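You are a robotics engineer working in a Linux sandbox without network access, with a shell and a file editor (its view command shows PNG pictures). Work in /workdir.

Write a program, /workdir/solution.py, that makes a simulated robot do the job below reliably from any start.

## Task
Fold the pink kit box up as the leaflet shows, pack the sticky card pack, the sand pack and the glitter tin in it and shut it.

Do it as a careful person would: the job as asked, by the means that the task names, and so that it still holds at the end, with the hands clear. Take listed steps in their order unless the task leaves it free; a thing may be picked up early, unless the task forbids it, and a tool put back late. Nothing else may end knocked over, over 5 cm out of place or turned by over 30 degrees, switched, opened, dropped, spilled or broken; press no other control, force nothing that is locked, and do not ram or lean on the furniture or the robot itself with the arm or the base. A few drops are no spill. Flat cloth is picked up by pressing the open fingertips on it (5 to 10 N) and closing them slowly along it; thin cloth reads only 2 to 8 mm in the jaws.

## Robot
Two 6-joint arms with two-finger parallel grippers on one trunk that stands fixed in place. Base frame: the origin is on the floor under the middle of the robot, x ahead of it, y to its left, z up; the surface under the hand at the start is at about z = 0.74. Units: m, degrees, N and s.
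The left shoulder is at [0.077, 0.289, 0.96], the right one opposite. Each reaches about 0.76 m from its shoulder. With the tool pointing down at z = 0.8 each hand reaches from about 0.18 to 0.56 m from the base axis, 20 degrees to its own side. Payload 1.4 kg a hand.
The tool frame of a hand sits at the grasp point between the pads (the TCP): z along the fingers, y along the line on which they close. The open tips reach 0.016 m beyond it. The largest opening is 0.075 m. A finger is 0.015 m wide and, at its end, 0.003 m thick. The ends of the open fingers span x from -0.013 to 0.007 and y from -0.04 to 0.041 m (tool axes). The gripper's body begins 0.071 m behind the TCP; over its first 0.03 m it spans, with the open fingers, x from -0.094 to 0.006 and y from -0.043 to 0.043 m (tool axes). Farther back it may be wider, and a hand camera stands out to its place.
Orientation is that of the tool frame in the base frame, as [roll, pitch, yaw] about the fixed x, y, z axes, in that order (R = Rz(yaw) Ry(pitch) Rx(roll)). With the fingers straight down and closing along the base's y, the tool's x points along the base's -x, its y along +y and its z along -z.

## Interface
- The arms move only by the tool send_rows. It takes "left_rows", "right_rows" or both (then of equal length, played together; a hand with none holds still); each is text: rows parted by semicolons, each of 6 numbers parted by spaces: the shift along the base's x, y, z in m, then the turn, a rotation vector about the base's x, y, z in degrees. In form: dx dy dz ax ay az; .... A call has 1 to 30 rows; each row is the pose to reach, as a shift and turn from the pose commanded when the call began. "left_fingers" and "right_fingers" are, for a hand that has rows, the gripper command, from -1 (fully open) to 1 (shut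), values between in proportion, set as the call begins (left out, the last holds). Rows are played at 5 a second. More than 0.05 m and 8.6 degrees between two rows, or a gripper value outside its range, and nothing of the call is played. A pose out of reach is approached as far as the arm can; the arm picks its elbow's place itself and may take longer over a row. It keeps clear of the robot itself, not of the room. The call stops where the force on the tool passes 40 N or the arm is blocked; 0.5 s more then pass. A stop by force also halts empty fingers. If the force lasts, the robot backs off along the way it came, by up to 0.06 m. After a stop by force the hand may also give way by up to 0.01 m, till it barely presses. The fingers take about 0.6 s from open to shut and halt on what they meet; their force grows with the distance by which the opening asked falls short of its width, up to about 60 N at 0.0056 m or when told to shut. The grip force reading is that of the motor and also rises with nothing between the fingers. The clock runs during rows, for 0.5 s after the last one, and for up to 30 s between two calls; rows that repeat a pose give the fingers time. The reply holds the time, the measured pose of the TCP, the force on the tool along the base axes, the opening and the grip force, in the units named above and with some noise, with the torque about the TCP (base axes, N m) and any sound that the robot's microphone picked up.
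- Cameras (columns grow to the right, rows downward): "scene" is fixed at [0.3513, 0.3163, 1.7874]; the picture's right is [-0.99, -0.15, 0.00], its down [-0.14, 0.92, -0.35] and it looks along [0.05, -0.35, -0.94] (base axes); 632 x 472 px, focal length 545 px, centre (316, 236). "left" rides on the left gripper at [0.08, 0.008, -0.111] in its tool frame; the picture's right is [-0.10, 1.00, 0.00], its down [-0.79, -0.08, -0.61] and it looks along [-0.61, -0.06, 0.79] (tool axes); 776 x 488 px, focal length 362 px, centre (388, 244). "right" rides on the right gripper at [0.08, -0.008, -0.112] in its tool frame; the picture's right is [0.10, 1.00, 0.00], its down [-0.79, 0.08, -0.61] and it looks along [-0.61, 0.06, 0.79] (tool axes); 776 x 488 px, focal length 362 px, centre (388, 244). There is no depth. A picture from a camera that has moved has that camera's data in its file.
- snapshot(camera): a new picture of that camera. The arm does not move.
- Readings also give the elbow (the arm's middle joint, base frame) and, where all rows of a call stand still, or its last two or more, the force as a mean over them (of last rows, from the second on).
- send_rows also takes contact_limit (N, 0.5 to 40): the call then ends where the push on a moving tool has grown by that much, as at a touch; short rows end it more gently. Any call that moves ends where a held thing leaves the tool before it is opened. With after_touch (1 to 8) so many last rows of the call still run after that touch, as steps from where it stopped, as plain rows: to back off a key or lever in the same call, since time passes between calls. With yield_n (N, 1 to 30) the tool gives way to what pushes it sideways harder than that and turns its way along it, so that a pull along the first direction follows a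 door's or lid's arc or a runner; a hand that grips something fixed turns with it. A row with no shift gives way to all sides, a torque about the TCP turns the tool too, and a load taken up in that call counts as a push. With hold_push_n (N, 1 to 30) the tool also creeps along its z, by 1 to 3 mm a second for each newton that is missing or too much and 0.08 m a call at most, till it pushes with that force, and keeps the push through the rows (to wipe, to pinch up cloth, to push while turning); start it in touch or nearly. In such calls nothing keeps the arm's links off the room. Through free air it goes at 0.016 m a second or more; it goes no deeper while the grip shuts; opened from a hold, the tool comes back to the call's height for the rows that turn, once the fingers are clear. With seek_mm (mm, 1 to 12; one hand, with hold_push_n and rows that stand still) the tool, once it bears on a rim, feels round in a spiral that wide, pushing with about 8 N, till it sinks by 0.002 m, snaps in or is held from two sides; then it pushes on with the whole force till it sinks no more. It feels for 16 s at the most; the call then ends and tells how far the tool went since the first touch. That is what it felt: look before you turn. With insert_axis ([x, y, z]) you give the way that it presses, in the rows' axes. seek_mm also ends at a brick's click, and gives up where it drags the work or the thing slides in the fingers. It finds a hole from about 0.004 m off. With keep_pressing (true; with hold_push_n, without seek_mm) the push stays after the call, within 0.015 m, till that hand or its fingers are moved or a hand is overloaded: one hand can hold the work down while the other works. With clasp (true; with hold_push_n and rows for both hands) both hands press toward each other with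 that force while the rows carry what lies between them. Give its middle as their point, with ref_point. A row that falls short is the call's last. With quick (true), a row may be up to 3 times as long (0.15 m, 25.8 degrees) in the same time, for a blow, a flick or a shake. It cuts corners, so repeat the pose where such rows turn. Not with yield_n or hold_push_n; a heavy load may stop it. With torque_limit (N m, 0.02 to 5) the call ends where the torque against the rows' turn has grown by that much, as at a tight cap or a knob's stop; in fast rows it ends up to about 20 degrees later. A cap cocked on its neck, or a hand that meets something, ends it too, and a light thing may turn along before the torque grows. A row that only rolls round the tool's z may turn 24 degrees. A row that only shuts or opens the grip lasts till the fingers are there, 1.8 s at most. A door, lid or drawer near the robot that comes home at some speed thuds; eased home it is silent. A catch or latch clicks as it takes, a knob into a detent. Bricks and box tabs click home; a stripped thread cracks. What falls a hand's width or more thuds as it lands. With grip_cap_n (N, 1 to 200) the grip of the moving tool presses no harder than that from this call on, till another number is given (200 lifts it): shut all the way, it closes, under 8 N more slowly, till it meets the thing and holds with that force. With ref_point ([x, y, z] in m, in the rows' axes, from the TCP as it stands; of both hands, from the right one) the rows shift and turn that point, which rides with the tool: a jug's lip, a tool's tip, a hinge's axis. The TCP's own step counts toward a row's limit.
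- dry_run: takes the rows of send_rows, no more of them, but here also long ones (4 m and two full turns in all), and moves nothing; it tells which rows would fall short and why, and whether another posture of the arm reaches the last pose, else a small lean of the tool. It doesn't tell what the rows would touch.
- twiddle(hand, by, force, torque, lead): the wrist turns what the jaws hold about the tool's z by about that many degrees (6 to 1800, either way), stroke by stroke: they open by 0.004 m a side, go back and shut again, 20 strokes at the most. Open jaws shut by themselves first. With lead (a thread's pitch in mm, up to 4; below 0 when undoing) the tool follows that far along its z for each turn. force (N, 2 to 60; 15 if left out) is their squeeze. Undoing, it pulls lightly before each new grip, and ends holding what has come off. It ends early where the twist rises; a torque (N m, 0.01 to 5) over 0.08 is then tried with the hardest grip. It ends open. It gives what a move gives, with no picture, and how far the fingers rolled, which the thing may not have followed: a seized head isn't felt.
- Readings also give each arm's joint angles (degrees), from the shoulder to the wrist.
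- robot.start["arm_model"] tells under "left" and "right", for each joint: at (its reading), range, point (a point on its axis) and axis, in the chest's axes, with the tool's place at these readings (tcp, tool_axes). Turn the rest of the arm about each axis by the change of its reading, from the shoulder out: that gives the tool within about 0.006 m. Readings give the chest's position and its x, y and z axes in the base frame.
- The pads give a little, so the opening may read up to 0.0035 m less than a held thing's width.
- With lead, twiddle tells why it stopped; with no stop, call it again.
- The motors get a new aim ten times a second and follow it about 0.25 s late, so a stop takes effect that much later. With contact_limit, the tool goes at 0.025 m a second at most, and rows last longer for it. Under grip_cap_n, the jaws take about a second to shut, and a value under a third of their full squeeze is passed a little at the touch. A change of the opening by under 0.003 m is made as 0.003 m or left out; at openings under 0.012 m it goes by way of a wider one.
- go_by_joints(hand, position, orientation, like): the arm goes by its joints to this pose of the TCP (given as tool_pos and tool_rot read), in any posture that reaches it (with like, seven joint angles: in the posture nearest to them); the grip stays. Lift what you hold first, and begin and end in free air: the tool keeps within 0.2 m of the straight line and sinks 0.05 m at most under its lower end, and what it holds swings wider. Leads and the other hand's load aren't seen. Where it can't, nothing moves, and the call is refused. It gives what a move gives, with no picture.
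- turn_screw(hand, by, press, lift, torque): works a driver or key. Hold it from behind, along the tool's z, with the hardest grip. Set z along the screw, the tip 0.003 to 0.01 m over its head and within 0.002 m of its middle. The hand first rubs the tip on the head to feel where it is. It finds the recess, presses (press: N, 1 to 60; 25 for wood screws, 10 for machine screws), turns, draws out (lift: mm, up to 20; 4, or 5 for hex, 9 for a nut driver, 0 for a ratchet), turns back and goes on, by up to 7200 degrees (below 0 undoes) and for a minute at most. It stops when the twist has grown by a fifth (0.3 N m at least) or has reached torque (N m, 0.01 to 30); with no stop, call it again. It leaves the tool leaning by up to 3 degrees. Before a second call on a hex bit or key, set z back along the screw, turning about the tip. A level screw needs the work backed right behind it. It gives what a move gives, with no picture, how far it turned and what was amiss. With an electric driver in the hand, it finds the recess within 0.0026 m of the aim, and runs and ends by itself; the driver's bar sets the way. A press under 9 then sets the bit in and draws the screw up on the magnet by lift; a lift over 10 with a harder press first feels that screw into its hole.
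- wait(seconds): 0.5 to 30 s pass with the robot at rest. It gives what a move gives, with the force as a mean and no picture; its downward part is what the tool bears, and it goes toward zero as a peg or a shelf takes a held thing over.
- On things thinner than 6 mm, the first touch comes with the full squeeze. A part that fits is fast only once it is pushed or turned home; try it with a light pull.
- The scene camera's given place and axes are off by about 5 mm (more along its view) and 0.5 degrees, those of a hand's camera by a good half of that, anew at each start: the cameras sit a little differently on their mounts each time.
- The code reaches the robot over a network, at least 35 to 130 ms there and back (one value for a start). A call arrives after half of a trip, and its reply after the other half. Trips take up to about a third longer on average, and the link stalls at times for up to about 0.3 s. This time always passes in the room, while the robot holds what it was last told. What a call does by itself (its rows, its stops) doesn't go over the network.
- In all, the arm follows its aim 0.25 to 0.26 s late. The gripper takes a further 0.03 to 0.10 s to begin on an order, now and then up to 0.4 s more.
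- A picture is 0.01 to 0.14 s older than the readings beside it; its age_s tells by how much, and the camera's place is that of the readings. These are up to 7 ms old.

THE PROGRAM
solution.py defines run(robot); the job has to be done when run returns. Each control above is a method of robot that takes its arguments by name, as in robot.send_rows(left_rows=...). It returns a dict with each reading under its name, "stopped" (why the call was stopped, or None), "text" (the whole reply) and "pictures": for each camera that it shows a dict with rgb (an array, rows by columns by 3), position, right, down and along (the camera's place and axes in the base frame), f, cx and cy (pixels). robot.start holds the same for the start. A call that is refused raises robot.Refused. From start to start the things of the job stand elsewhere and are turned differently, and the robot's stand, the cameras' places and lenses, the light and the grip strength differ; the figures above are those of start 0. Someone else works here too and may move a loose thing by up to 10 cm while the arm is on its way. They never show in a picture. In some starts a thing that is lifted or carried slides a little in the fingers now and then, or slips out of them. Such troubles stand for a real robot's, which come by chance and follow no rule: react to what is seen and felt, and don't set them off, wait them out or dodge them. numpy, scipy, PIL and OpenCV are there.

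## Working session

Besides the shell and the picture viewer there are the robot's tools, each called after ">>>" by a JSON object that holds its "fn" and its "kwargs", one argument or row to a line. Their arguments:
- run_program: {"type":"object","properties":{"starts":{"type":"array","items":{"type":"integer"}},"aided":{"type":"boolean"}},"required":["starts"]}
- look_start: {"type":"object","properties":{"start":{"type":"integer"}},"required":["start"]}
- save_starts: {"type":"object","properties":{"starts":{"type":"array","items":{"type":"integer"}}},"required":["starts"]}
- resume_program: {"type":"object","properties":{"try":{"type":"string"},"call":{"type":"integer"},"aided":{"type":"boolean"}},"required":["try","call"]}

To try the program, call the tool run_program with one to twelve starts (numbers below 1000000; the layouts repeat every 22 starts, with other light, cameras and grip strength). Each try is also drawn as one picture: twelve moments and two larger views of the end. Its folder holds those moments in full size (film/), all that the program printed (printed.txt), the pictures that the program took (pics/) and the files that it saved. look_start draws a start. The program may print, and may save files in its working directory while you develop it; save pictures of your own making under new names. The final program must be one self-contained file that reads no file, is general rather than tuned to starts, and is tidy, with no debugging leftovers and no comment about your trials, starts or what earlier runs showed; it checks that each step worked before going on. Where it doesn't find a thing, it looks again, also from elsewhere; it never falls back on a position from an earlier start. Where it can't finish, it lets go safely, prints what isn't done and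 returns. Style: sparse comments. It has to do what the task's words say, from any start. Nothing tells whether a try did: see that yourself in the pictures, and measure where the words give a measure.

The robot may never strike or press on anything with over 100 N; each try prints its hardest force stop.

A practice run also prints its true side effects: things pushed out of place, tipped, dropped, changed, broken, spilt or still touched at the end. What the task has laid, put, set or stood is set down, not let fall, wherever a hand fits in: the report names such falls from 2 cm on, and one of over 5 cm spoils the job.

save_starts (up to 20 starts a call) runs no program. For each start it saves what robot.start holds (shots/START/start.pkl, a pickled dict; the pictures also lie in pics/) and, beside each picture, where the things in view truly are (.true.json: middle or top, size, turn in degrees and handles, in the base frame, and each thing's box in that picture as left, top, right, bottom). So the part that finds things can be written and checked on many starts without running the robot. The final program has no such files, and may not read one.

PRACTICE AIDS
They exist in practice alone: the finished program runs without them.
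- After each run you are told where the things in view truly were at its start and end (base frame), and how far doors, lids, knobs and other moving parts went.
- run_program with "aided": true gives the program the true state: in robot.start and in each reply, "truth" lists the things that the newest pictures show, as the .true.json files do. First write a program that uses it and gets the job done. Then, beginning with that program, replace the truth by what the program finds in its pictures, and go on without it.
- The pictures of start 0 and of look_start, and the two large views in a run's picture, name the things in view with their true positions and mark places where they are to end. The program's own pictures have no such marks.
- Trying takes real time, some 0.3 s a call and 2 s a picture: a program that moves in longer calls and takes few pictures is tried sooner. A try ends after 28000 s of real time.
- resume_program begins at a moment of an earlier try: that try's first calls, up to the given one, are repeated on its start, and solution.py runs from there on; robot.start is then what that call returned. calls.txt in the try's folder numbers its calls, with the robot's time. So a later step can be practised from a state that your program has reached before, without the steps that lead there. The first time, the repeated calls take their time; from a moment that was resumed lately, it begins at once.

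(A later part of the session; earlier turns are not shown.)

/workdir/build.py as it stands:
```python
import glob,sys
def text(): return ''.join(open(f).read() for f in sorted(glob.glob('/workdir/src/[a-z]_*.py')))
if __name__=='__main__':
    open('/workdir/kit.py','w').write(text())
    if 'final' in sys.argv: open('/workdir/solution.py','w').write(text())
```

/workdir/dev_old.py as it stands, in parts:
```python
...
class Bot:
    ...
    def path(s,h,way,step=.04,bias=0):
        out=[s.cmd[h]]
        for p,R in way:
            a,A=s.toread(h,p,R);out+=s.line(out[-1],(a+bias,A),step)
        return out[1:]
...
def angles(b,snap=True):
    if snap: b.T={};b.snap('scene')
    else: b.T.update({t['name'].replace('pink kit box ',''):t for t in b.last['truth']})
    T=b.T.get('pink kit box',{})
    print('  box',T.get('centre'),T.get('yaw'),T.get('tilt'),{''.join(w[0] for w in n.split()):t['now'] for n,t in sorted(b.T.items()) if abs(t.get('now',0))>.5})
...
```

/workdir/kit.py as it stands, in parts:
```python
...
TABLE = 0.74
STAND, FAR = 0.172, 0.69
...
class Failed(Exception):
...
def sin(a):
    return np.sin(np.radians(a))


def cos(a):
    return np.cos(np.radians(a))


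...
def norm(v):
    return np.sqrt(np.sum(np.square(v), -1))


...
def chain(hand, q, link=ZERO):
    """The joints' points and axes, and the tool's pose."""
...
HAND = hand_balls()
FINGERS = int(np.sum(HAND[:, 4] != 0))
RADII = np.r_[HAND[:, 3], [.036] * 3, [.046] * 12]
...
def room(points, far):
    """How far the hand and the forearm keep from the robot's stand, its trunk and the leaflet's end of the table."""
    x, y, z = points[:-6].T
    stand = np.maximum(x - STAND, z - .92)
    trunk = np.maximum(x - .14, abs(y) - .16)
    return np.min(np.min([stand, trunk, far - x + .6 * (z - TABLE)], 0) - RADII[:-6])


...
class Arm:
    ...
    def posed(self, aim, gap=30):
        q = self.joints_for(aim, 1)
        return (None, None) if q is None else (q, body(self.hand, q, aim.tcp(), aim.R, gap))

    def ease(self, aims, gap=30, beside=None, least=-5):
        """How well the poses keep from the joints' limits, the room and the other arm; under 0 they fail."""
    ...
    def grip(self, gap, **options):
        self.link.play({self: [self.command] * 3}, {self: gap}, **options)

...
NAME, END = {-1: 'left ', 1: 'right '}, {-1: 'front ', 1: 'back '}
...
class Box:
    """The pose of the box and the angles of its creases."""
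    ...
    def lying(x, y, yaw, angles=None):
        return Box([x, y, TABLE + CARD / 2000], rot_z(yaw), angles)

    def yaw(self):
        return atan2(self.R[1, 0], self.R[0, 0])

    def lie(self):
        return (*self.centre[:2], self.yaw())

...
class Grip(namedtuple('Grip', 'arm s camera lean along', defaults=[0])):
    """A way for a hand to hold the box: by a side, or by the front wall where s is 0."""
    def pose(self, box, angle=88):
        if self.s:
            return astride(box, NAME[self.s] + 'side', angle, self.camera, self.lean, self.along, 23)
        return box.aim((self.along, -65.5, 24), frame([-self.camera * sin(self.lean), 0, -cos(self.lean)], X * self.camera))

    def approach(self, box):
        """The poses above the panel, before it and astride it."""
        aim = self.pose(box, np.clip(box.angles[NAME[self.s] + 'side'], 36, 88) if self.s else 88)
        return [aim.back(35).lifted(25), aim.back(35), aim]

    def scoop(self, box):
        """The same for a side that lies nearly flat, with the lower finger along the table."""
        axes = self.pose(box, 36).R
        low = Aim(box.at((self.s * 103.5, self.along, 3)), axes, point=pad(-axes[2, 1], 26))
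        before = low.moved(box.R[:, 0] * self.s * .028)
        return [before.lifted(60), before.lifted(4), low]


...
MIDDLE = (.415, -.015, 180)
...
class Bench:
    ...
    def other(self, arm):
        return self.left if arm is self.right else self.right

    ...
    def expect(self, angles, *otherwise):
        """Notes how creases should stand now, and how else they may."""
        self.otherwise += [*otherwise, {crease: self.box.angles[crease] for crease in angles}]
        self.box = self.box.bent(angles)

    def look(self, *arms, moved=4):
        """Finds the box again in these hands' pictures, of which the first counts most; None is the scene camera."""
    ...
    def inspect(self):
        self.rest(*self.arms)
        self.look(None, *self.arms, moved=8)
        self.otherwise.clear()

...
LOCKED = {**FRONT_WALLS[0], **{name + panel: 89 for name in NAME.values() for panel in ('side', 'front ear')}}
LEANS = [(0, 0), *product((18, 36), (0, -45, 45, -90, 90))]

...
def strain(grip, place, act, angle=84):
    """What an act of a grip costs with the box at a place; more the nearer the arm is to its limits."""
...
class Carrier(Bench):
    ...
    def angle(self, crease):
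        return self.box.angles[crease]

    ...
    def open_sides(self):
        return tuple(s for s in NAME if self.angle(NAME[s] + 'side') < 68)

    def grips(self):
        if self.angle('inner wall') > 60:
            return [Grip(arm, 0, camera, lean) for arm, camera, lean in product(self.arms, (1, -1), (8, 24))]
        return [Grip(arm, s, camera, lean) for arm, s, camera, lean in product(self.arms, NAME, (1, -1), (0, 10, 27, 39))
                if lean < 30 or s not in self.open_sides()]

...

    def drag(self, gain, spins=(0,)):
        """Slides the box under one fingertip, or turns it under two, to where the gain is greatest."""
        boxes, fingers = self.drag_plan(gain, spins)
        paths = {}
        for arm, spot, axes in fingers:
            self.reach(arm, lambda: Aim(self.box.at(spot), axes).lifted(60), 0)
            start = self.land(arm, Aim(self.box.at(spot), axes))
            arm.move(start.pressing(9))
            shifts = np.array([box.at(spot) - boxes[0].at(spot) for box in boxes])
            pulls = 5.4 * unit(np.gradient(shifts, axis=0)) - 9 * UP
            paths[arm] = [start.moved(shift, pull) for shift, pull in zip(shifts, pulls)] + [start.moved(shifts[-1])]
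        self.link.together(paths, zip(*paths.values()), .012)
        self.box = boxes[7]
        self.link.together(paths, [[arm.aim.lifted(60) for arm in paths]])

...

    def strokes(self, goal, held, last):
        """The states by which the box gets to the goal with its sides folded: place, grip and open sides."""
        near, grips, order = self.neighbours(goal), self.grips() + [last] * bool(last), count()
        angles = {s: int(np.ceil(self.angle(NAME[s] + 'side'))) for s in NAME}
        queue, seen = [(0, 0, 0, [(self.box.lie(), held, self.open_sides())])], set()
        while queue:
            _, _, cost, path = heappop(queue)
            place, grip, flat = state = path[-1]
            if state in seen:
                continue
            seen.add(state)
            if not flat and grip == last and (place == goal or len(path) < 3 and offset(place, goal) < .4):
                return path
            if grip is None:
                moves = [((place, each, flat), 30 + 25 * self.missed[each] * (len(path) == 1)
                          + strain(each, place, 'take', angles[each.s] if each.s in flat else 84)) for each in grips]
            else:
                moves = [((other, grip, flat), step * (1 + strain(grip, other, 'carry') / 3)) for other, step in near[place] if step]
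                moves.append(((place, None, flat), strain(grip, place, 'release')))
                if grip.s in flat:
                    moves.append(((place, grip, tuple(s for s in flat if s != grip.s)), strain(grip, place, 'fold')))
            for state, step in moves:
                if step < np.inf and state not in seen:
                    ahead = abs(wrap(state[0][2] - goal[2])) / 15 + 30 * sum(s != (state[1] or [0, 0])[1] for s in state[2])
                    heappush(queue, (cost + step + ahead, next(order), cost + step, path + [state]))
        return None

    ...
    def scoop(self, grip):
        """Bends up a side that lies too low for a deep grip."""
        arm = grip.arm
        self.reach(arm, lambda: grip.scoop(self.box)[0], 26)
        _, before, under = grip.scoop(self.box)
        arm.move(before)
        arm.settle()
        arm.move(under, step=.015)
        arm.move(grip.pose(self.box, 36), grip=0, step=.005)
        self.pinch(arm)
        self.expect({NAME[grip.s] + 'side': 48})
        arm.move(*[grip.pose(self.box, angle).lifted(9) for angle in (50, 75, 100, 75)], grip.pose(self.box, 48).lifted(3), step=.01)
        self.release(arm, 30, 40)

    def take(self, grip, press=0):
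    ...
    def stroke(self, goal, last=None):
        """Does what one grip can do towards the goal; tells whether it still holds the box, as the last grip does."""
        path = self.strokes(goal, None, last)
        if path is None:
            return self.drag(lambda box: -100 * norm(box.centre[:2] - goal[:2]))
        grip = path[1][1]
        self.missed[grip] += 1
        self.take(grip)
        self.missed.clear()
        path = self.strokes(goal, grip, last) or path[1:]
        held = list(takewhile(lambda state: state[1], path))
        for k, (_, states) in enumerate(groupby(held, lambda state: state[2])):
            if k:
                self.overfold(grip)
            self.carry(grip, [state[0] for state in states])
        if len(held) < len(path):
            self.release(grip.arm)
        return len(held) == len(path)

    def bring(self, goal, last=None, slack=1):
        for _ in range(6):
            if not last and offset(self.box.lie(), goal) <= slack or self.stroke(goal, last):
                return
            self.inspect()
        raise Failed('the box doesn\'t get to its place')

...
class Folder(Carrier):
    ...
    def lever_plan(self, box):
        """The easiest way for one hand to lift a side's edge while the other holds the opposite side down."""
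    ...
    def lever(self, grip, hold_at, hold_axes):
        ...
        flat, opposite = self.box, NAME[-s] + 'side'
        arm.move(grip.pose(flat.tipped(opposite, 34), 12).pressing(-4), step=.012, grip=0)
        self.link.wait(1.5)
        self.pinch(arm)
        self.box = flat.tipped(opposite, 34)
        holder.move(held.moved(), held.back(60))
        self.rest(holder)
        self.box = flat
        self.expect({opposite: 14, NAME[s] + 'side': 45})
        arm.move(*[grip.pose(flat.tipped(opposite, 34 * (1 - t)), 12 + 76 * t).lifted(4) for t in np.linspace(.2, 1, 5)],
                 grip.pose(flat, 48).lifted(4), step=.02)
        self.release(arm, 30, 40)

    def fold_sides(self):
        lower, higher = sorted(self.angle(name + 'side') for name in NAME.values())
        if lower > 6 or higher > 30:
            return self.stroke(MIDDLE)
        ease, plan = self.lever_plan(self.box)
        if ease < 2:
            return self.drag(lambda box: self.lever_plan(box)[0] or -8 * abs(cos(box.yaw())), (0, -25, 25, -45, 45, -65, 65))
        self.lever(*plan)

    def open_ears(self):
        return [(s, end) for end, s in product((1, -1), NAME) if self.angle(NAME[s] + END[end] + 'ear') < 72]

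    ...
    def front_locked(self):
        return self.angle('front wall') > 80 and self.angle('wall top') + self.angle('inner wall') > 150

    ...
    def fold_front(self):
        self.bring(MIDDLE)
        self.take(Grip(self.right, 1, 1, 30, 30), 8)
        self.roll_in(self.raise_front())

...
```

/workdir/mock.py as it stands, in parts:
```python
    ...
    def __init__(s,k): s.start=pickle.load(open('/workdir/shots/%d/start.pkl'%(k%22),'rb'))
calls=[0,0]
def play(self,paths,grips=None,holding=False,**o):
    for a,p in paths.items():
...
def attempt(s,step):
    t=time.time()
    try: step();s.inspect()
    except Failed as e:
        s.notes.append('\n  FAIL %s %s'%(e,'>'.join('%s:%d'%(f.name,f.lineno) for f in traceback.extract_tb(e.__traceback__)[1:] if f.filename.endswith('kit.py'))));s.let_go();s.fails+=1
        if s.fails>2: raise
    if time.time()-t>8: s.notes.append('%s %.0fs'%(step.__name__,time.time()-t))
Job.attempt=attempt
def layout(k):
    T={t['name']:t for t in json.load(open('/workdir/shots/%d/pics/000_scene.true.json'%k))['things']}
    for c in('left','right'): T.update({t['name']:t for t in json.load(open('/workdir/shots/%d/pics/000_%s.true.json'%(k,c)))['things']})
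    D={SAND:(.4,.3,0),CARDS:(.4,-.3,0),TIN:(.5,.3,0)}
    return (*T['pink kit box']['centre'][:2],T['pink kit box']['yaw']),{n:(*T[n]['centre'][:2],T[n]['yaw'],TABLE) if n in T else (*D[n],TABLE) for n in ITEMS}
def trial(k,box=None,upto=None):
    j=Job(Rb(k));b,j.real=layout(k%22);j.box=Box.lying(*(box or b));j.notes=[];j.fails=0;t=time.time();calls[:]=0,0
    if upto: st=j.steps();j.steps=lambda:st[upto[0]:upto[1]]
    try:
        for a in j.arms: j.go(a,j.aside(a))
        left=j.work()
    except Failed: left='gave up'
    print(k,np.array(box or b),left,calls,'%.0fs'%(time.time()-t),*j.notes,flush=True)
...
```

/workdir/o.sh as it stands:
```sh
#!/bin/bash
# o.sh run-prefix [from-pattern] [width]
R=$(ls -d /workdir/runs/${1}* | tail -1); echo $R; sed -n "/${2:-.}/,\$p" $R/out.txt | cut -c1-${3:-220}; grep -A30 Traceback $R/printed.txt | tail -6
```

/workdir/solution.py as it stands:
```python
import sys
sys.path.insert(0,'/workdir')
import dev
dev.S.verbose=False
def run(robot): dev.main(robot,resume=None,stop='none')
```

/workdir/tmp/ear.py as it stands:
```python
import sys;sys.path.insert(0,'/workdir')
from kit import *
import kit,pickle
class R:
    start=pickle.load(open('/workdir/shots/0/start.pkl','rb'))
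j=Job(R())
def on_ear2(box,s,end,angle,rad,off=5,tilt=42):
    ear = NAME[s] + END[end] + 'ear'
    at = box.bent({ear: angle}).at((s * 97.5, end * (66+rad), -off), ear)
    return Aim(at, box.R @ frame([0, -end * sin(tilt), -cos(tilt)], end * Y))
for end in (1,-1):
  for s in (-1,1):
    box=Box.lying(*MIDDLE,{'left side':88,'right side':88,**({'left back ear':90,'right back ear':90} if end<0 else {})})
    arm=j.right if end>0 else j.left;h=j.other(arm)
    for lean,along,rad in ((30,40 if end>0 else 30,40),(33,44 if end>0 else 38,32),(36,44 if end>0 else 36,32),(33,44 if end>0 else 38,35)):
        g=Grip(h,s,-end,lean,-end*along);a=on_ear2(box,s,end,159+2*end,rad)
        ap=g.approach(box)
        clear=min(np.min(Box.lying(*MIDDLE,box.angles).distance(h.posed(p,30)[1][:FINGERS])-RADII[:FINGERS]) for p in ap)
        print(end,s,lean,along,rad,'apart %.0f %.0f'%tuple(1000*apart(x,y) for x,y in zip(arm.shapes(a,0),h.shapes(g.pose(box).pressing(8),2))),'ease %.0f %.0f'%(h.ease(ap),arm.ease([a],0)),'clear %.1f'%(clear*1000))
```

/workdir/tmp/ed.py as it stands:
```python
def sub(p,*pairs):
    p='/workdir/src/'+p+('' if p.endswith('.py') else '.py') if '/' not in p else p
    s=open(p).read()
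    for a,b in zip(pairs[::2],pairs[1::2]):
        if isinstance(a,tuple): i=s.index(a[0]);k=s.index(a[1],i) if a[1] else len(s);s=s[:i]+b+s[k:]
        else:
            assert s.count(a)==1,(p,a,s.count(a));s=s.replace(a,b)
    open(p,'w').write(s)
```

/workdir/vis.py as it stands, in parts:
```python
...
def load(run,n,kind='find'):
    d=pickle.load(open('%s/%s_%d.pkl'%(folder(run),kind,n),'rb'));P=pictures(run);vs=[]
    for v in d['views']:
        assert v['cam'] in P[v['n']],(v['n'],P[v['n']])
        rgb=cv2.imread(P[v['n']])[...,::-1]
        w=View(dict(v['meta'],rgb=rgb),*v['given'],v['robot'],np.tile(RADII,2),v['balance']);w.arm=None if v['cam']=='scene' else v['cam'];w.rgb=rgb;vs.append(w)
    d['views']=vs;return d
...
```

```bash
cd /workdir && cat >> tmp/ear.py <<'E'
np.set_printoptions(precision=3,suppress=True,linewidth=200)
for end in (1,-1):
  for s in (-1,1):
    box=Box.lying(*MIDDLE,{'left side':88,'right side':88})
    arm=j.right if end>0 else j.left;h=j.other(arm)
    g=Grip(h,s,-end,30,-40 if end>0 else 30);a=on_ear2(box,s,end,159+2*end,40)
    for w,aim,gap in((arm,a,0),(h,g.pose(box),2)):
        q,P=w.posed(aim,gap)
        print(end,s,w.hand,q.round(),'room',room(P,FAR).round(3),'table',np.min((P[:,2]-RADII)[FINGERS:]-TABLE).round(3),'wrist',chain(w.hand,q)[0][4],chain(w.hand,q)[0][3])
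    A,B=arm.posed(a,0)[1],h.posed(g.pose(box),2)[1];D=cdist(A,B)-RADII[:,None]-RADII;i,k=np.unravel_index(D.argmin(),D.shape);print('   ',HAND[i],HAND[k])
E
python3 tmp/ear.py | tail -12; sed -n '/^412 /p' runs/090_start51/calls.txt | cut -c1-300; grep -n "APART" dev*.py tmp/*.py 2>/dev/null | head
```

```text
1 -1 right [ 22.  48.  89.  24.  51. -61.] room 0.073 table 0.037 wrist [ 0.477 -0.13   0.93 ] [ 0.455 -0.139  1.   ]
1 -1 left [ 27.  57.  67.  43.  62. -59.] room 0.089 table 0.069 wrist [0.501 0.074 0.947] [0.486 0.082 1.019]
    [-0.079 -0.03  -0.086  0.018  0.   ] [-0.079  0.01  -0.086  0.018  0.   ]
1 1 right [ 30.  29. 124.   2.  54. -52.] room 0.02 table 0.037 wrist [ 0.357 -0.13   0.93 ] [ 0.331 -0.146  0.997]
1 1 left [ 40.  29. 120.  10.  68. -47.] room 0.001 table 0.069 wrist [0.333 0.074 0.947] [0.312 0.092 1.015]
    [-0.079  0.03  -0.086  0.018  0.   ] [-0.079 -0.01  -0.086  0.018  0.   ]
-1 -1 left [ 26.  49.  87.  22.  52. -57.] room 0.071 table 0.037 wrist [0.474 0.101 0.931] [0.45  0.113 0.999]
-1 -1 right [ 25.  55.  70.  42.  62. -61.] room 0.088 table 0.069 wrist [ 0.501 -0.094  0.946] [ 0.487 -0.101  1.019]
    [-0.079  0.01  -0.086  0.018  0.   ] [-0.079  0.01  -0.086  0.018  0.   ]
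-1 1 left [ 34.  32. 121.   1.  55. -48.] room 0.007 table 0.037 wrist [0.36  0.101 0.931] [0.332 0.12  0.996]
-1 1 right [ 37.  27. 123.  10.  67. -49.] room 0.01 table 0.069 wrist [ 0.333 -0.094  0.946] [ 0.312 -0.11   1.015]
    [-0.079 -0.01  -0.086  0.018  0.   ] [-0.079 -0.01  -0.086  0.018  0.   ]
412 594.2 s send_rows
dev.py:38:    if hands and (d:=apart(j.left.body(),j.right.body()))<.004: s+=' APART %.0f'%(d*1000)
```

```bash
cd /workdir && cat > tmp/e2.py <<'E'
import sys;sys.path.insert(0,'/workdir/tmp')
from ed import sub
sub('d_poses',"(s * 97.5, end * 106, -off)","(s * 97.5, end * np.interp(angle, [60, 140], [106, 98]), -off)")
sub('g_fold',
"self.take(Grip(self.other(arm), s, -end, 30, -40 if end > 0 else 30), 8)","self.take(Grip(self.other(arm), s, -end, 35, -44 if end > 0 else 36), 8)",
('    def open_ears(self):','        arm = self.right if end'),
'''    def open_ears(self):
        return [(s, end) for end, s in product((1, -1), NAME) if self.angle(NAME[s] + END[end] + 'ear') < 72]

    def fold_ears(self):
        self.fold_ear(*self.open_ears()[0])

    def fold_ear(self, s, end):
''',
"""        self.look(arm, holder, moved=3)
        return 0
""","""        self.look(arm, holder, moved=3)
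        if self.angle('front wall') < 55:
            self.blocking = list(NAME)
            raise Failed('the front wall doesn\\'t rise')
        return 0
""",
"""    def fold_front(self):
        self.bring(MIDDLE)
""","""    def fold_front(self):
        if self.blocking:
            return self.fold_ear(self.blocking.pop(), -1)
        self.bring(MIDDLE)
""")
sub('f_bench',"self.missed = Counter()","self.missed, self.blocking = Counter(), []")
sub('h_pack',"lambda: not self.front_locked(), 4)","lambda: not self.front_locked(), 9)")
E
python3 tmp/e2.py; cat r.sh; cat dev.py | sed -n 1,140p
```

```text
#!/bin/bash
# r.sh run call [stop] [verbose] : write the dev stub
cd /workdir; python3 build.py
if [ "$1" = "-" ]; then R=None; else R="('$1',$2)"; fi
cat > solution.py <<X
import sys
sys.path.insert(0,'/workdir')
import dev
dev.S.verbose=${4:-False}
def run(robot): dev.main(robot,resume=$R,stop='${3:-none}')
X
import sys,pickle,time,traceback,os,importlib
sys.path.insert(0,'/workdir')
import kit
from kit import *
np.set_printoptions(precision=1,suppress=True,linewidth=250)
class S: quiet=False;tries=[];verbose=False;fails=0;most=4;n=0;truth={};shown={};job=None;off=np.zeros(3);out=None;t=0;pics=[];finds=0;stop=None;last=None
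def log(*a): print(*a,file=S.out,flush=True)
def short(n): return ''.join(w[0] for w in n.split())
def I(v): return '['+' '.join('%d'%round(x) for x in v)+']'
def caller():
    return '>'.join('%s:%d'%(f.name,f.lineno) if k==0 else f.name for k,f in enumerate([f for f in traceback.extract_stack()[::-1] if f.filename.endswith('kit.py') and f.name not in('play','move','follow','together','heard','attempt','work','run','wait')][:2]))
def changes():
    s=''
    for n,t in S.truth.items():
        if 'now' in t: v=np.array([t['now']]);tol=2
        elif n=='pink kit box' or n in ITEMS: v=np.r_[np.array(t['centre'])*1000,t['yaw'],t['tilt']];tol=2.5
        else: continue
        if n not in S.shown or abs(wrap(v-S.shown[n])).max()>=tol:
            if n in S.shown or len(v)>1 or abs(v[0])>2: s+=' %s=%s'%(short(n) if n!='pink kit box' else 'BOX','%d'%round(v[0]) if len(v)==1 else I(v))
            S.shown[n]=v
    return s
class Tap:
    def __init__(s,r): s.r=r;s.Refused=r.Refused;s.start=r.start
    def __getattr__(s,name):
        def call(**kw):
            r=getattr(s.r,name)(**kw);S.n+=1
            if r.get('truth'):
                S.fresh={t['name'].replace('pink kit box ',''):t for t in r['truth']};S.truth.update(S.fresh)
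            if name=='snapshot': S.pic=r['pictures'][kw['camera']];return r
            S.t=r['time'];S.last=(name,[h for h in SIDE if h+'_rows' in kw],r);return r
        return call
def heard(self,reply,f=Link.heard):
    f(self,reply);name,hands,r=S.last;j=S.job;who=caller();ch=changes();s=''
    for a in j.arms:
        if a.hand in hands and j.box:
            s+=' %s e%s F%s g%.1f'%(a.hand[0].upper(),I(j.box.R.T@(a.where()-a.aim.p)*1000),I(j.box.R.T@a.force()),a.gap())
            if norm(a.where()-a.aim.p)>.012: s+=' q%s miss%s'%(I(a.joints()),a.joints()-a.wanted)
    if hands and (d:=apart(j.left.body(),j.right.body()))<.004: s+=' APART %.0f'%(d*1000)
    x=(' STOP '+r['stopped'].replace('; the commanded pose is now the measured one','').replace('stopped in ','')[:80] if r.get('stopped') else '')+(' HEARD %s'%r['heard'] if r.get('heard') else '')+''.join(' SHORT '+l for l in r['text'].split('\n') if 'short by' in l)
    big=any(a.hand in hands and j.box and (norm(a.where()-a.aim.p)>.008 and not who.startswith('go:') or norm(a.force()-a.aim.force)>17) for a in j.arms)
    if x and S.quiet: log("#%d"%S.n,who+x)
    if S.quiet: return
    if ch or x or big or S.verbose and not who.startswith(('go:','settle')): log('#%d'%S.n,who+s+ch+x)
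Link.heard=heard
def view(self,arm=None,f=Sight.view):
    v=f(self,arm);v.n=S.n;v.robot=np.vstack([a.body() for a in self.arms]);v.meta={k:x for k,x in S.pic.items() if k!='rgb'};return v
Sight.view=view
def pack_view(v): return dict(n=v.n,cam=v.arm.hand if v.arm else 'scene',given=v.given,robot=v.robot,balance=v.balance,meta=v.meta,q=v.q)
def err(box):
    t=S.truth.get('pink kit box')
    if not t: return ''
    return 'err%s %.0f'%(I(box.R.T@(box.centre-t['centre']-S.off)*[1000,1000,0])[:-3]+']',wrap(box.yaw()-t['yaw']))+''.join(' %s%+.0f'%(short(n),box.angles[n]-t['now']) for n,t in S.fresh.items() if n in box.angles and 'now' in t and abs(box.angles[n]-t['now'])>4)
def find(self,guess,views,otherwise,fast,moved,f=Sight.find):
    t0=time.time();pv=[pack_view(v) for v in views];box=f(guess,views,otherwise,fast,moved);changed=set().union(*otherwise)
    pickle.dump(dict(guess=guess,views=pv,otherwise=list(otherwise),fast=set(fast),moved=moved,truth=dict(S.truth),fresh=list(getattr(S,'fresh',[])),off=S.off,box=box),open('find_%d.pkl'%S.n,'wb'))
    if box is None: log('#%d LOOK FAILED'%S.n,caller());return box
    log('#%d look'%S.n,''.join(p['cam'][0] for p in pv),'%.2f'%share(box,views),'moved%s %.1f'%(I(guess.local(box.centre)[:2]),wrap(box.yaw()-guess.yaw())),err(box),*['%s=%.0f'%(short(n),box.angles[n]) for n in changed if not S.truth],'%.1fs'%(time.time()-t0) if time.time()-t0>2 else '',changes());return box
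Sight.find=find
def learn(self,v,f=Sight.learn):
    pv=pack_view(v);g=self.camera(v.arm,v.q,self.state);b=self.blank(self.state);ok=f(self,v)
    pickle.dump(dict(guess=b,views=[pv],truth=dict(S.truth)),open('learn_%d.pkl'%S.n,'wb'))
    log('#%d learn'%S.n,pv['cam'],ok,'%.2f'%share(b,[v]),(v.position-g[0])*1000,turn_of(v.axes@g[1].T),changes());return ok
Sight.learn=learn
def spot(self,name,v,centre,reach,f=Job.spot):
    ok=f(self,name,v,centre,reach);t=S.truth.get(name)
    pickle.dump(dict(name=name,views=[pack_view(v)],centre=centre,reach=reach,box=self.box,truth=dict(S.truth),off=S.off),open('spot_%d.pkl'%S.n,'wb'))
    log('#%d spot'%S.n,short(name),v.arm and v.arm.hand,*([I(np.array(self.items[name])*[1000,1000,1,1000])]+(['err',I((np.array(self.items[name][:2])-t['centre'][:2]-S.off[:2])*1000),'%.0f'%(wrap(2*(self.items[name][2]-t['yaw']))/2)] if t else []) if ok else ['NONE']),changes());return ok
Job.spot=spot
class Halt(Exception): pass
def save(j):
    j.link.wait(.5);r=j.link.robot;j.link.robot=None;j.__dict__.pop("steps",0)
    pickle.dump((j,{k:getattr(S,k) for k in('n','truth','off','shown')}),open('state_%d.pkl'%S.n,'wb'));j.link.robot=r
def attempt(self,step):
    save(self);log('=== #%d %s  t=%.0f real=%.0f'%(S.n,step.__name__,S.t,time.time()-S.t0),I([*self.box.centre[:2]*1000,self.box.yaw()]))
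    if step.__name__==S.stop or S.fails>=S.most or S.tries.count(step.__name__)>=dict(fold_ears=6,fold_sides=6,clear_table=6,pack=6,fold_wings=4).get(step.__name__,2): raise Halt
    S.tries.append(step.__name__)
    def logged():
        try: step()
        except Failed as e:
            log('!!! FAILED',e,'>'.join('%s:%d'%(f.name,f.lineno) for f in traceback.extract_tb(e.__traceback__)[1:]));S.fails+=1;raise
    S.attempt(self,logged)
S.attempt=Job.attempt;Job.attempt=attempt
def main(robot,resume=None,stop=None,then=None):
    S.out=open('out.txt','w');S.t0=time.time();S.stop=stop;tap=Tap(robot)
    try:
        if resume:
            import glob
            j,d=pickle.load(open(glob.glob('/workdir/runs/%s*/state_%d.pkl'%resume)[0],'rb'));j.link.robot=tap;S.job=j
            for k,v in d.items(): setattr(S,k,v)
            m=re.search(r'=== #%d (\w+)'%resume[1],open(glob.glob('/workdir/runs/%s*/out.txt'%resume[0])[0]).read())
            if m: Job.steps=lambda s,f=Job.steps:f(s)[[x[1].__name__ for x in f(s)].index(m.group(1)):]
            j.link.last=robot.start;j.__dict__.setdefault('pressed',False);j.__dict__.setdefault('missed',Counter());j.__dict__.setdefault('fast',set());j.link.arms=j.arms;j.link.__dict__.setdefault('far',FAR);[a.__dict__.setdefault('adrift',False) for a in j.arms]
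        else:
            j=S.job=Job(tap);j.survey();t=S.truth.get('pink kit box')
            if t: S.off=(j.box.centre-t['centre'])*[1,1,0];log('gauge',S.off*1000,j.box.yaw()-t['yaw'])
            for a in j.arms: log(a.hand,a.error[:14],a.error[20:])
        log('LEFT',then(j) if then else j.work())
    except Halt: log('halted')
    except Exception: log(traceback.format_exc())
    log('END t=%.0f real=%.0f calls=%d'%(S.t,time.time()-S.t0,S.n),' '.join('%s=%.0f'%(short(n),t['now']) for n,t in S.truth.items() if 'now' in t))
def front(tag=''):
    t=S.truth;a=S.job.left
    log('   ',tag,*['%s=%.1f'%(short(n),t[n]['now']) for n in('front wall','wall top','inner wall','left front ear','right front ear')],'grip %.0f'%S.job.link.last['left_gripper_force'])
```

```bash
cd /workdir && python3 - <<'E'
import sys;sys.path.insert(0,'/workdir/tmp')
from ed import sub
sub('g_fold',"            self.blocking = list(NAME)\n","            self.blocking = list(NAME) if self.angle('front wall') < 25 else []\n")
sub('/workdir/dev.py',"j.__dict__.setdefault('pressed',False);","j.__dict__.setdefault('blocking',[]);j.__dict__.setdefault('pressed',False);","dict(fold_ears=6,","dict(fold_front=5,fold_ears=6,")
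E
./r.sh 090_start51 331 raise_back; ./o.sh 090_start39 "=== #141" 200 | head -70
```

```text
/workdir/runs/090_start39
=== #141 fold_sides  t=220 real=165 [473 -160 -12]
#143 look l 0.91 moved[0 2] 0.0 err[1 3] -0  
#145 settle:380>land L e[1 0 -2] F[-1 0 2] g0.0 BOX=[486 -167 742 -12 0]
#151 look rl 0.93 moved[5 -6] -0.8 err[0 1] -0  
#157 drag:1472>fold_sides L e[0 -1 1] F[0 1 0] g0.0 R e[9 -4 1] F[-2 2 -1] g0.0 BOX=[417 -141 741 -41 0]
#158 drag:1474>fold_sides L e[4 1 3] F[-2 0 1] g0.0 R e[7 6 -1] F[-2 -2 1] g0.0
#163 look slr 0.92 moved[4 -7] 2.1 err[0 0] 0  
=== #164 fold_sides  t=256 real=209 [406 -137 -41]
#166 look l 0.92 moved[1 1] 0.1 err[1 1] 0  
#168 settle:380>land L e[2 0 -1] F[0 -1 -2] g0.0 BOX=[420 -144 742 -40 0]
#174 look rl 0.92 moved[3 -3] 0.5 err[0 -1] -0  
#181 lever:1635>fold_sides R e[8 2 3] F[-10 -1 0] g75.0
#182 lever:1643>fold_sides L e[0 -1 1] F[3 0 -18] g0.0 R e[-10 2 1] F[-5 -3 3] g75.0
#183 lever:1644>fold_sides L e[-1 -1 0] F[3 1 -16] g0.0 R e[-8 2 -3] F[-6 -4 4] g75.0 BOX=[414 -140 772 -40 23] ls=23 bw=6 rs=4 l=2
#184 lever:1645>fold_sides llw=2
#185 lever:1647>fold_sides L e[-1 -1 0] F[0 1 -16] g0.0 R e[1 0 -1] F[-3 -2 9] g75.0 BOX=[419 -144 746 -40 4] ls=4 bw=0 rs=1
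#189 lever:1654>fold_sides R e[5 2 -2] F[-1 -1 11] g75.0 BOX=[411 -137 781 -40 31] ls=30 bw=9 rs=4
#190 lever:1656>fold_sides R e[4 5 3] F[-2 -1 3] g2.1 BOX=[409 -136 785 -41 34] ls=33 rs=13
#193 lever:1660>fold_sides L e[4 2 -2] F[-2 -2 -3] g0.0 BOX=[401 -132 793 -40 32] ls=19 bw=3
#195 lever:1664>fold_sides R e[0 2 0] F[1 -1 3] g2.0 BOX=[415 -144 742 -40 0] ls=16 bw=0 rs=48 l=0
#197 grip:383>release R e[0 2 1] F[0 0 0] g30.0 rs=39
#198 release:1305>lever R e[10 6 -6] F[-3 -2 3] g30.0 q[-4 71 43 78 47 -56] miss[-0.1 -0.1  0.2 -3.1 -0.1  0.3]
#202 look slr 0.96 moved[-5 -3] 0.3 err[-1 1] -0  
=== #203 fold_sides  t=312 real=274 [403 -140 -40]
#205 look l 0.90 moved[1 2] 0.3 err[0 2] 0  
#206 land:1287>drag L e[-8 -1 -2] F[0 2 8] g0.0
#211 drag:1472>stroke L e[1 0 1] F[0 -1 -2] g0.0 BOX=[434 -23 741 -42 0]
#216 look slr 0.95 moved[-15 27] -1.8 err[2 -1] 0  
=== #217 fold_sides  t=332 real=295 [424 -21 -42]
#219 look l 0.85 moved[-1 3] 0.1 err[1 2] 0  
#225 drag:1472>stroke L e[1 1 1] F[0 0 1] g0.0 BOX=[437 -61 741 -41 0]
#230 look slr 0.96 moved[8 -4] 0.3 err[1 0] -0  
=== #231 fold_sides  t=350 real=313 [426 -58 -41]
#233 look l 0.86 moved[0 3] 0.1 err[0 2] -0  
#239 drag:1472>stroke L e[5 1 3] F[0 -1 -6] g0.0 BOX=[435 -21 742 -42 0]
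#240 drag:1474>stroke L e[9 0 2] F[-1 -1 -6] g0.0
#244 look slr 0.95 moved[-4 6] -0.8 err[2 0] -0  
=== #245 fold_sides  t=368 real=332 [425 -18 -42]
#247 look l 0.84 moved[0 2] 0.1 err[2 2] -0  
#253 drag:1472>stroke L e[3 -1 1] F[-1 0 1] g0.0 BOX=[434 -62 741 -42 0]
#258 look slr 0.95 moved[7 -7] 0.2 err[1 0] -0  
=== #259 fold_sides  t=386 real=350 [423 -59 -42]
halted
END t=386 real=350 calls=259 lfe=0 ls=16 fw=0 wt=-0 iw=-0 lbe=1 bw=-0 rfe=0 rs=38 llw=1 rbe=0 l=-0 lf=0 rlw=0
```

>>> {"fn": "resume_program", "kwargs": {
  "try": "090_start51",
  "call": 331,
  "aided": true
}}

```text
start 51: the program ran to its end; ended at 697 s after 169 calls; force stops 0; side effects: none; picture: runs/091_start51/film.png
truly, at the start (base frame, m): pink kit box middle [0.505, -0.118, 0.741], turned -10.0 degrees; sticky card pack middle [0.493, -0.405, 0.748], turned -63.0 degrees; pink kit box inside top [0.505, -0.116, 0.743], turned -10.0 degrees; sand pack middle [0.333, 0.137, 0.749], turned 91.0 degrees; glitter tin middle [0.612, 0.231, 0.749], turned 137.0 degrees; pink kit box left front ear middle [0.391, -0.193, 0.741], turned to -0.0 degrees (shut 90.0, open 0.0); pink kit box left side middle [0.408, -0.1, 0.741], turned to -0.0 degrees (shut 90.0, open 0.0); pink kit box front wall middle [0.489, -0.208, 0.741], turned to -0.0 degrees (shut 90.0, open 0.0); pink kit box wall top middle [0.484, -0.234, 0.741], turned to -0.0 degrees (shut 90.0, open 0.0); pink kit box left lid wing middle [0.45, 0.076, 0.741], turned to 0.0 degrees (shut 90.0, open 0.0); pink kit box inner wall middle [0.479, -0.259, 0.741], turned to 0.0 degrees (shut 90.0, open 0.0); pink kit box left back ear middle [0.424, -0.01, 0.741], turned to 0.0 degrees (shut 90.0,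 open 0.0); pink kit box back wall middle [0.522, -0.028, 0.741], turned to -0.0 degrees (shut 90.0, open 0.0); pink kit box lid middle [0.537, 0.057, 0.741], turned to 0.0 degrees (shut 90.0, open 0.0); pink kit box right front ear middle [0.585, -0.228, 0.741], turned to -0.0 degrees (shut 90.0, open 0.0); pink kit box lid flap middle [0.552, 0.138, 0.741], turned to 0.0 degrees (shut 90.0, open 0.0)
truly, at the end (base frame, m): pink kit box middle [0.417, -0.016, 0.742], turned -180.0 degrees; sticky card pack middle [0.369, -0.457, 0.748], turned -63.0 degrees; pink kit box inside top [0.417, -0.017, 0.743], turned -180.0 degrees; glitter tin middle [0.484, 0.38, 0.749], turned 138.0 degrees; pink kit box lid flap middle [0.419, -0.276, 0.742], turned to 0.1 degrees (shut 90.0, open 0.0); pink kit box right lid wing middle [0.33, -0.197, 0.742], turned to 0.5 degrees (shut 90.0, open 0.0); pink kit box lid middle [0.418, -0.194, 0.742], turned to -0.0 degrees (shut 90.0, open 0.0); pink kit box right back ear middle [0.366, -0.082, 0.765], turned to 88.7 degrees (shut 90.0, open 0.0); pink kit box left lid wing middle [0.507, -0.196, 0.742], turned to 1.3 degrees (shut 90.0, open 0.0); pink kit box back wall middle [0.418, -0.107, 0.742], turned to 0.0 degrees (shut 90.0, open 0.0); pink kit box wall top middle [0.417, 0.05, 0.787], turned to 80.9 degrees (shut 90.0, open 0.0); pink kit box front wall middle [0.417, 0.054, 0.764], turned to 89.4 degrees (shut 90.0, open 0.0); pink kit box inner wall middle [0.417, 0.047, 0.765], turned to 98.0 degrees (shut 90.0, open 0.0); pink kit box left back ear middle [0.469, -0.079, 0.764], turned to 94.3 degrees (shut 90.0, open 0.0); pink kit box right side middle [0.34, -0.016, 0.764], turned to 88.7 degrees (shut 90.0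, open 0.0); pink kit box left side middle [0.494, -0.015, 0.764], turned to 88.7 degrees (shut 90.0, open 0.0)
truly, parts that move: pink kit box left front ear turns from 90 (shut) to 0 (open) degrees: -0 at the start, -31.4 to 158.6 on the way, 89.6 at the end; pink kit box left side turns from 90 (shut) to 0 (open) degrees: -0 at the start, -0 to 149.6 on the way, 88.7 at the end; pink kit box front wall turns from 90 (shut) to 0 (open) degrees: -0 at the start, -0.9 to 90.6 on the way, 89.4 at the end; pink kit box wall top turns from 90 (shut) to 0 (open) degrees: -0 at the start, -0 to 94.5 on the way, 80.9 at the end; pink kit box left lid wing turns from 90 (shut) to 0 (open) degrees: 0 at the start, 0 to 4 on the way, 1.3 at the end; pink kit box inner wall turns from 90 (shut) to 0 (open) degrees: 0 at the start, 0 to 107.6 on the way, 98 at the end; pink kit box left back ear turns from 90 (shut) to 0 (open) degrees: 0 at the start, -32 to 167 on the way, 94.3 at the end; pink kit box back wall turns from 90 (shut) to 0 (open) degrees: -0 at the start, -0.5 to 9.6 on the way, 0 at the end
```

```bash
cd /workdir && python3 sm.py 091; grep -E "fold_ear:" runs/091*/out.txt | cut -c1-170; cat > tmp/st.py <<'E'
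import sys;sys.path.insert(0,'/workdir')
from kit import *
import kit,pickle,glob
j,d=pickle.load(open(glob.glob('/workdir/runs/%s*/state_%s.pkl'%tuple(sys.argv[1:3]))[0],'rb'))
print(j.box.lie(),{k:round(v) for k,v in j.box.angles.items()},j.open_sides())
p=j.strokes(MIDDLE,None,None);print(p and [(np.round(a,2),g and (g.arm.hand,*g[1:]),f) for a,g,f in p])
for g in j.grips():
    a=int(np.ceil(j.angle(NAME[g.s]+'side')));pl=j.box.lie()
    box=Box.lying(*pl,{n+'side':a if a>30 else 45 for n in NAME.values()})
    print(g.arm.hand,g[1:],[round(g.arm.ease([x],30,least=-99)) for x in g.approach(box)+[g.pose(box)]+g.scoop(box)],round(strain(g,pl,'take',a),1),round(strain(g,pl,'carry'),1),round(strain(g,pl,'release'),1),round(strain(g,pl,'fold'),1))
E
python3 tmp/st.py 090_start39 217
```

```text
## 091_start51
#332 ears lbe=167>94 ls=85 | #355 ears rs=84 rbe=157>89 [#357 l err -2 7 0 ] | #378 ears ls=86 lfe=158>89 | #401 ears rs=85 rfe=157>88 | #423 front rs=88 fw=89 wt=93>79 iw=101 lfe=91 rfe=90 ls=89
    #454 roll_in:1758>fold_front STOP row 2 (left hand): the held thing left the tool [#487 slr err -2 2 0 wt-17] | #488 press_tabs iw=98 (click click) | #500 raise_back  | halted | END t=697 real=289 calls=500 lfe=90 ls=89 fw=89 wt=81 iw=98 lbe=94 bw=0 rfe=90 rs=89 llw=1 rbe=89 l=-0 lf=0 rlw=0
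#344 fold_ear:1706>fold_ears R e[2 2 -1] F[0 0 2] g0.0 lbe=167
#346 fold_ear:1709>fold_ears R e[-4 -1 2] F[1 1 1] g0.0 lbe=94
#367 fold_ear:1706>fold_ears R e[0 2 -1] F[0 0 1] g0.0 rbe=157
#369 fold_ear:1709>fold_ears R e[-5 -1 0] F[2 0 1] g0.0 rbe=89
#390 fold_ear:1706>fold_ears L e[2 -2 -2] F[0 0 3] g0.0 lfe=158
#392 fold_ear:1709>fold_ears L e[-4 0 0] F[1 1 0] g0.0 lfe=89
#412 fold_ear:1706>fold_ears L e[1 -3 -3] F[0 0 3] g0.0 rfe=157
#414 fold_ear:1709>fold_ears L e[-4 1 2] F[1 -1 2] g0.0 rfe=88
(np.float64(0.42364975184741466), np.float64(-0.02122478650874), np.float64(-41.78595838005321)) {'front wall': 0, 'wall top': 1, 'inner wall': 1, 'back wall': 0, 'lid': 0, 'lid flap': 0, 'left side': 14, 'left front ear': 1, 'left back ear': 1, 'left lid wing': 0, 'right side': 37, 'right front ear': 1, 'right back ear': 0, 'right lid wing': 0} (-1, 1)
None
left (-1, 1, 0, 0) [-13, -12, -10, 5, -14, -27, -17] inf 6.3 inf inf
left (-1, 1, 10, 0) [-2, -2, -5, 9, -5, -21, -10] inf 0.7 13.0 inf
left (-1, 1, 27, 0) [11, 10, 6, 16, 1, -4, 6] inf 0.0 0.0 inf
left (-1, -1, 0, 0) [5, 5, 8, 19, -3, -4, 7] inf 0.0 0.0 inf
left (-1, -1, 10, 0) [0, -1, 0, 13, -5, -14, -3] inf 0.0 5.4 inf
left (-1, -1, 27, 0) [-14, -15, -10, 6, -13, -25, -15] inf 3.1 inf inf
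left (1, 1, 0, 0) [-99, -99, -99, -99, -99, -99, -99] inf inf inf 0.0
left (1, 1, 10, 0) [-99, -99, -99, -99, -99, -99, -99] inf inf inf 0.0
left (1, 1, 27, 0) [-99, -99, -99, -99, -99, -99, -99] inf inf inf 0.6
left (1, -1, 0, 0) [-99, -99, -99, -99, -99, -99, -99] inf inf inf 0.0
left (1, -1, 10, 0) [-99, -99, -99, -99, -99, -99, -99] inf inf inf 0.0
left (1, -1, 27, 0) [-99, -99, -99, -99, -99, -99, -99] inf inf inf 0.6
right (-1, 1, 0, 0) [-39, -39, -42, -60, -30, -30, -34] inf inf inf inf
right (-1, 1, 10, 0) [-34, -34, -36, -60, -25, -24, -28] inf inf inf inf
right (-1, 1, 27, 0) [-99, -99, -99, -60, -99, -99, -99] inf inf inf inf
right (-1, -1, 0, 0) [-99, -99, -2, 19, -99, -99, -99] inf 0.0 0.0 inf
right (-1, -1, 10, 0) [-18, -17, -11, 9, -20, -19, -13] inf 0.3 23.6 32.7
right (-1, -1, 27, 0) [-32, -30, -22, -5, -33, -30, -24] inf inf inf 0.6
right (1, 1, 0, 0) [-99, -99, -99, -37, -99, -99, -99] inf inf inf inf
right (1, 1, 10, 0) [-99, -99, -99, -39, -99, -99, -99] inf inf inf inf
right (1, 1, 27, 0) [-99, -99, -99, -99, -99, -99, -99] inf inf inf inf
right (1, -1, 0, 0) [-99, -99, -99, 5, -99, -99, -99] inf 3.2 inf 0.0
right (1, -1, 10, 0) [-99, -99, -99, 36, -99, -99, -99] inf 0.0 0.0 0.0
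right (1, -1, 27, 0) [-99, -99, 4, 26, -99, -99, -99] inf 0.0 0.0 1.0
```

```bash
cd /workdir && cat > tmp/e3.py <<'E'
import sys;sys.path.insert(0,'/workdir/tmp')
from ed import sub
sub('g_fold',
"self.expect({opposite: 14, NAME[s] + 'side': 45})","self.expect({opposite: 15, NAME[s] + 'side': 38})",
"self.expect({NAME[grip.s] + 'side': 48})","self.expect({NAME[grip.s] + 'side': 46})",
"""        angles = {s: int(np.ceil(self.angle(NAME[s] + 'side'))) for s in NAME}
""","",
"""                          + strain(each, place, 'take', angles[each.s] if each.s in flat else 84)) for each in grips]""",
"""                          + self.taking(each, place, flat)) for each in grips]""",
"""    def strokes(self, goal, held, last):""",
"""    def taking(self, grip, place, flat):
        return strain(grip, place, 'take', int(np.ceil(self.angle(NAME[grip.s] + 'side'))) if grip.s in flat else 84)

    def strokes(self, goal, held, last):""",
"""            return self.drag(lambda box: -100 * norm(box.centre[:2] - goal[:2]))
""","""            return self.drag(lambda box: -min(50, *(self.taking(grip, box.lie(), self.open_sides()) for grip in self.grips())),
                             SPINS if self.angle('back wall') < 16 else (0,))
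""",
"self.lever_plan(box)[0] or -8 * abs(cos(box.yaw())), (0, -25, 25, -45, 45, -65, 65))","self.lever_plan(box)[0] or -8 * abs(cos(box.yaw())), SPINS)",
"def drag(self, gain, spins=(0,)):","def drag(self, gain, spins):",
"LEANS = [","SPINS = (0, -25, 25, -45, 45, -65, 65)\nLEANS = [")
sub('/workdir/mock.py',"    try: step();s.inspect()\n","""    try:
        step();s.inspect()
        if NOISE:
            r=s.random;x,y,a=s.box.lie();A=dict(s.box.angles)
            for c in('left side','right side'):
                if 10<A[c]<60 and not getattr(s,'nz',{}).get(c)==A[c]: A[c]+=r.uniform(-3,2);s.nz={**getattr(s,'nz',{}),c:A[c]}
            if step.__name__!='clear_table': s.box=Box.lying(x+r.normal()*.005,y+r.normal()*.005,a+r.normal()*1.5,A)
""","calls=[0,0]\n","calls=[0,0];import os;NOISE=int(os.environ.get('NOISE',0))\n","j.notes=[];j.fails=0;","j.notes=[];j.fails=0;j.random=np.random.default_rng(NOISE+k);")
E
python3 tmp/e3.py; python3 build.py; (NOISE=1 python3 mock.py 'range(0,22,2)' '(1,2)' > tmp/m1.txt 2>&1) & NOISE=1 python3 mock.py 'range(1,22,2)' '(1,2)' > tmp/m2.txt 2>&1; wait; cat tmp/m1.txt tmp/m2.txt | cut -c1-260
```

```text
0 [  0.51  -0.08 -17.  ] [] [77, 605] 22s DRAG(44 -3 -49) lever(l -1 -1 -12) l-1(34 7 -60)6 fold_sides 16s r1(34 -9 -60)5 r1(37 -5 -135)5 l-1(42 -2 180)3 l-1(42 -2 180)0
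2 [  0.46   0.06 -57.  ] [] [53, 388] 15s lever(l -1 -1 0) r1(45 5 -54)0 r1(45 5 -54)0 fold_sides 13s l-1(37 3 -135)8 l-1(37 3 -135)0
4 [  0.51  -0.07 -25.  ] [] [77, 587] 20s DRAG(44 -3 -42) lever(l -1 -1 -12) l-1(34 7 -60)5 fold_sides 15s r1(37 -1 -45)2 r1(37 -5 -135)6 l-1(42 -2 180)3 l-1(42 -2 180)0
6 [  0.47  -0.12 -41.  ] [] [74, 500] 10s DRAG(40 -8 -41) lever(r 1 -1 25) r1(40 -13 -30)3 r1(34 -13 -60)2 r1(37 -12 -135)5 l-1(42 -2 180)3 l-1(42 -2 180)0
8 [  0.43   0.01 -87.  ] [] [57, 406] 4s lever(l -1 -1 0) r1(34 -9 -60)5 r1(37 -5 -135)5 l-1(42 -2 180)3 l-1(42 -2 180)0
10 [ 0.4  -0.05 69.  ] [] [64, 470] 9s DRAG(46 -4 69) lever(r -1 1 0) l1(43 3 75)3 l1(44 3 90)1 r-1(42 -2 180)6 r-1(42 -2 180)0
12 [   0.45   -0.12 -113.  ] [] [57, 418] 2s lever(r 1 -1 0) r1(34 -13 -60)7 r1(37 -12 -135)5 l-1(42 -2 180)4 l-1(42 -2 180)0
14 [   0.48    0.01 -132.  ] [] [57, 441] 3s lever(r 1 -1 0) r1(34 -9 -60)8 r1(37 -5 -135)5 l-1(42 -2 180)3 l-1(42 -2 180)0
16 [  0.35   0.   -87.  ] [] [57, 408] 4s lever(r 1 -1 -12) r1(34 -9 -60)3 r1(37 -5 -135)5 l-1(42 -2 180)3 l-1(42 -2 180)0
18 [  0.36  -0.02 -93.  ] [] [57, 414] 4s lever(l -1 -1 0) r1(34 -9 -60)4 r1(37 -5 -135)5 l-1(42 -2 180)3 l-1(42 -2 180)0
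20 [  0.42  -0.01 107.  ] [] [70, 532] 13s DRAG(44 -5 107) DRAG(47 -6 109) lever(r -1 1 12) l1(43 3 75)4 l1(44 3 90)1 r-1(42 -2 180)6 r-1(42 -2 180)0
1 [  0.42  -0.04 -92.  ] [] [57, 412] 4s lever(l -1 -1 0) r1(34 -9 -60)5 r1(37 -5 -135)5 l-1(42 -2 180)3 l-1(42 -2 180)0
3 [   0.34   -0.06 -117.  ] [] [74, 497] 19s DRAG(35 -2 -117) lever(l -1 -1 0) l-1(33 -9 -90)3 fold_sides 14s r1(34 -9 -60)2 r1(37 -5 -135)5 l-1(42 -2 180)3 l-1(42 -2 180)0
5 [  0.47   0.08 131.  ] [] [57, 439] 4s lever(l 1 1 0) l1(43 11 75)5 l1(43 11 120)3 r-1(42 -2 180)4 r-1(42 -2 180)0
7 [  0.51  -0.12 -10.  ] [] [77, 592] 20s DRAG(44 -4 -42) lever(l -1 -1 -12) l-1(34 7 -60)6 fold_sides 15s r1(37 -1 -45)2 r1(37 -5 -135)6 l-1(42 -2 180)3 l-1(42 -2 180)0
9 [  0.41   0.01 -61.  ] [] [57, 416] 5s lever(l -1 -1 -12) r1(34 -1 -60)3 r1(37 -12 -135)5 l-1(42 -2 180)3 l-1(42 -2 180)0
11 [ 0.4  -0.17 69.  ] [] [64, 470] 10s DRAG(46 -12 69) lever(r -1 1 0) l1(43 -5 60)3 l1(44 3 90)2 r-1(42 -2 180)6 r-1(42 -2 180)0
13 [ 0.4  -0.12 29.  ] [] [82, 602] 22s DRAG(44 -8 29) lever(r -1 1 -12) DRAG(46 -6 42) r-1(43 -5 60)1 fold_sides 12s l1(43 -4 62)0 l1(44 3 90)2 r-1(42 -2 180)6 r-1(42 -2 180)0
15 [ 0.5   0.07 99.  ] [] [55, 407] 6s lever(l 1 1 0) l1(44 11 90)3 l1(44 11 90)0 r-1(42 -2 180)6 r-1(42 -2 180)0
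17 [  0.48  -0.17 -11.  ] [] [77, 576] 14s DRAG(49 -6 21) lever(r -1 1 0) r-1(40 -1 45)5 fold_sides 8s l1(43 3 75)2 l1(44 3 90)1 r-1(42 -2 180)6 r-1(42 -2 180)0
19 [  0.38  -0.   -74.  ] [] [57, 401] 3s lever(r 1 -1 0) r1(34 -9 -60)4 r1(37 -5 -135)5 l-1(42 -2 180)3 l-1(42 -2 180)0
21 [  0.31  -0.12 -78.  ] [] [64, 447] 6s DRAG(36 -10 -78) lever(r 1 -1 0) r1(34 -9 -60)2 r1(37 -5 -135)5 l-1(42 -2 180)3 l-1(42 -2 180)0
```

```bash
cd /workdir && ./r.sh 090_start39 203 fold_ears; cat > tmp/rnd.py <<'E'
import sys;sys.path.insert(0,'/workdir')
from mock import *
r=np.random.default_rng(int(sys.argv[1]))
for k in range(int(sys.argv[2])):
    b,_=layout(k%22);a=r.uniform(0,360);d=r.uniform(.03,.1)
    trial(k,box=(b[0]+d*cos(a),b[1]+d*sin(a),b[2]+r.uniform(-15,15)),upto=(1,2))
E
NOISE=1 nohup python3 tmp/rnd.py 1 44 > tmp/rnd1.txt 2>&1 &
```

```text
(no output)
```

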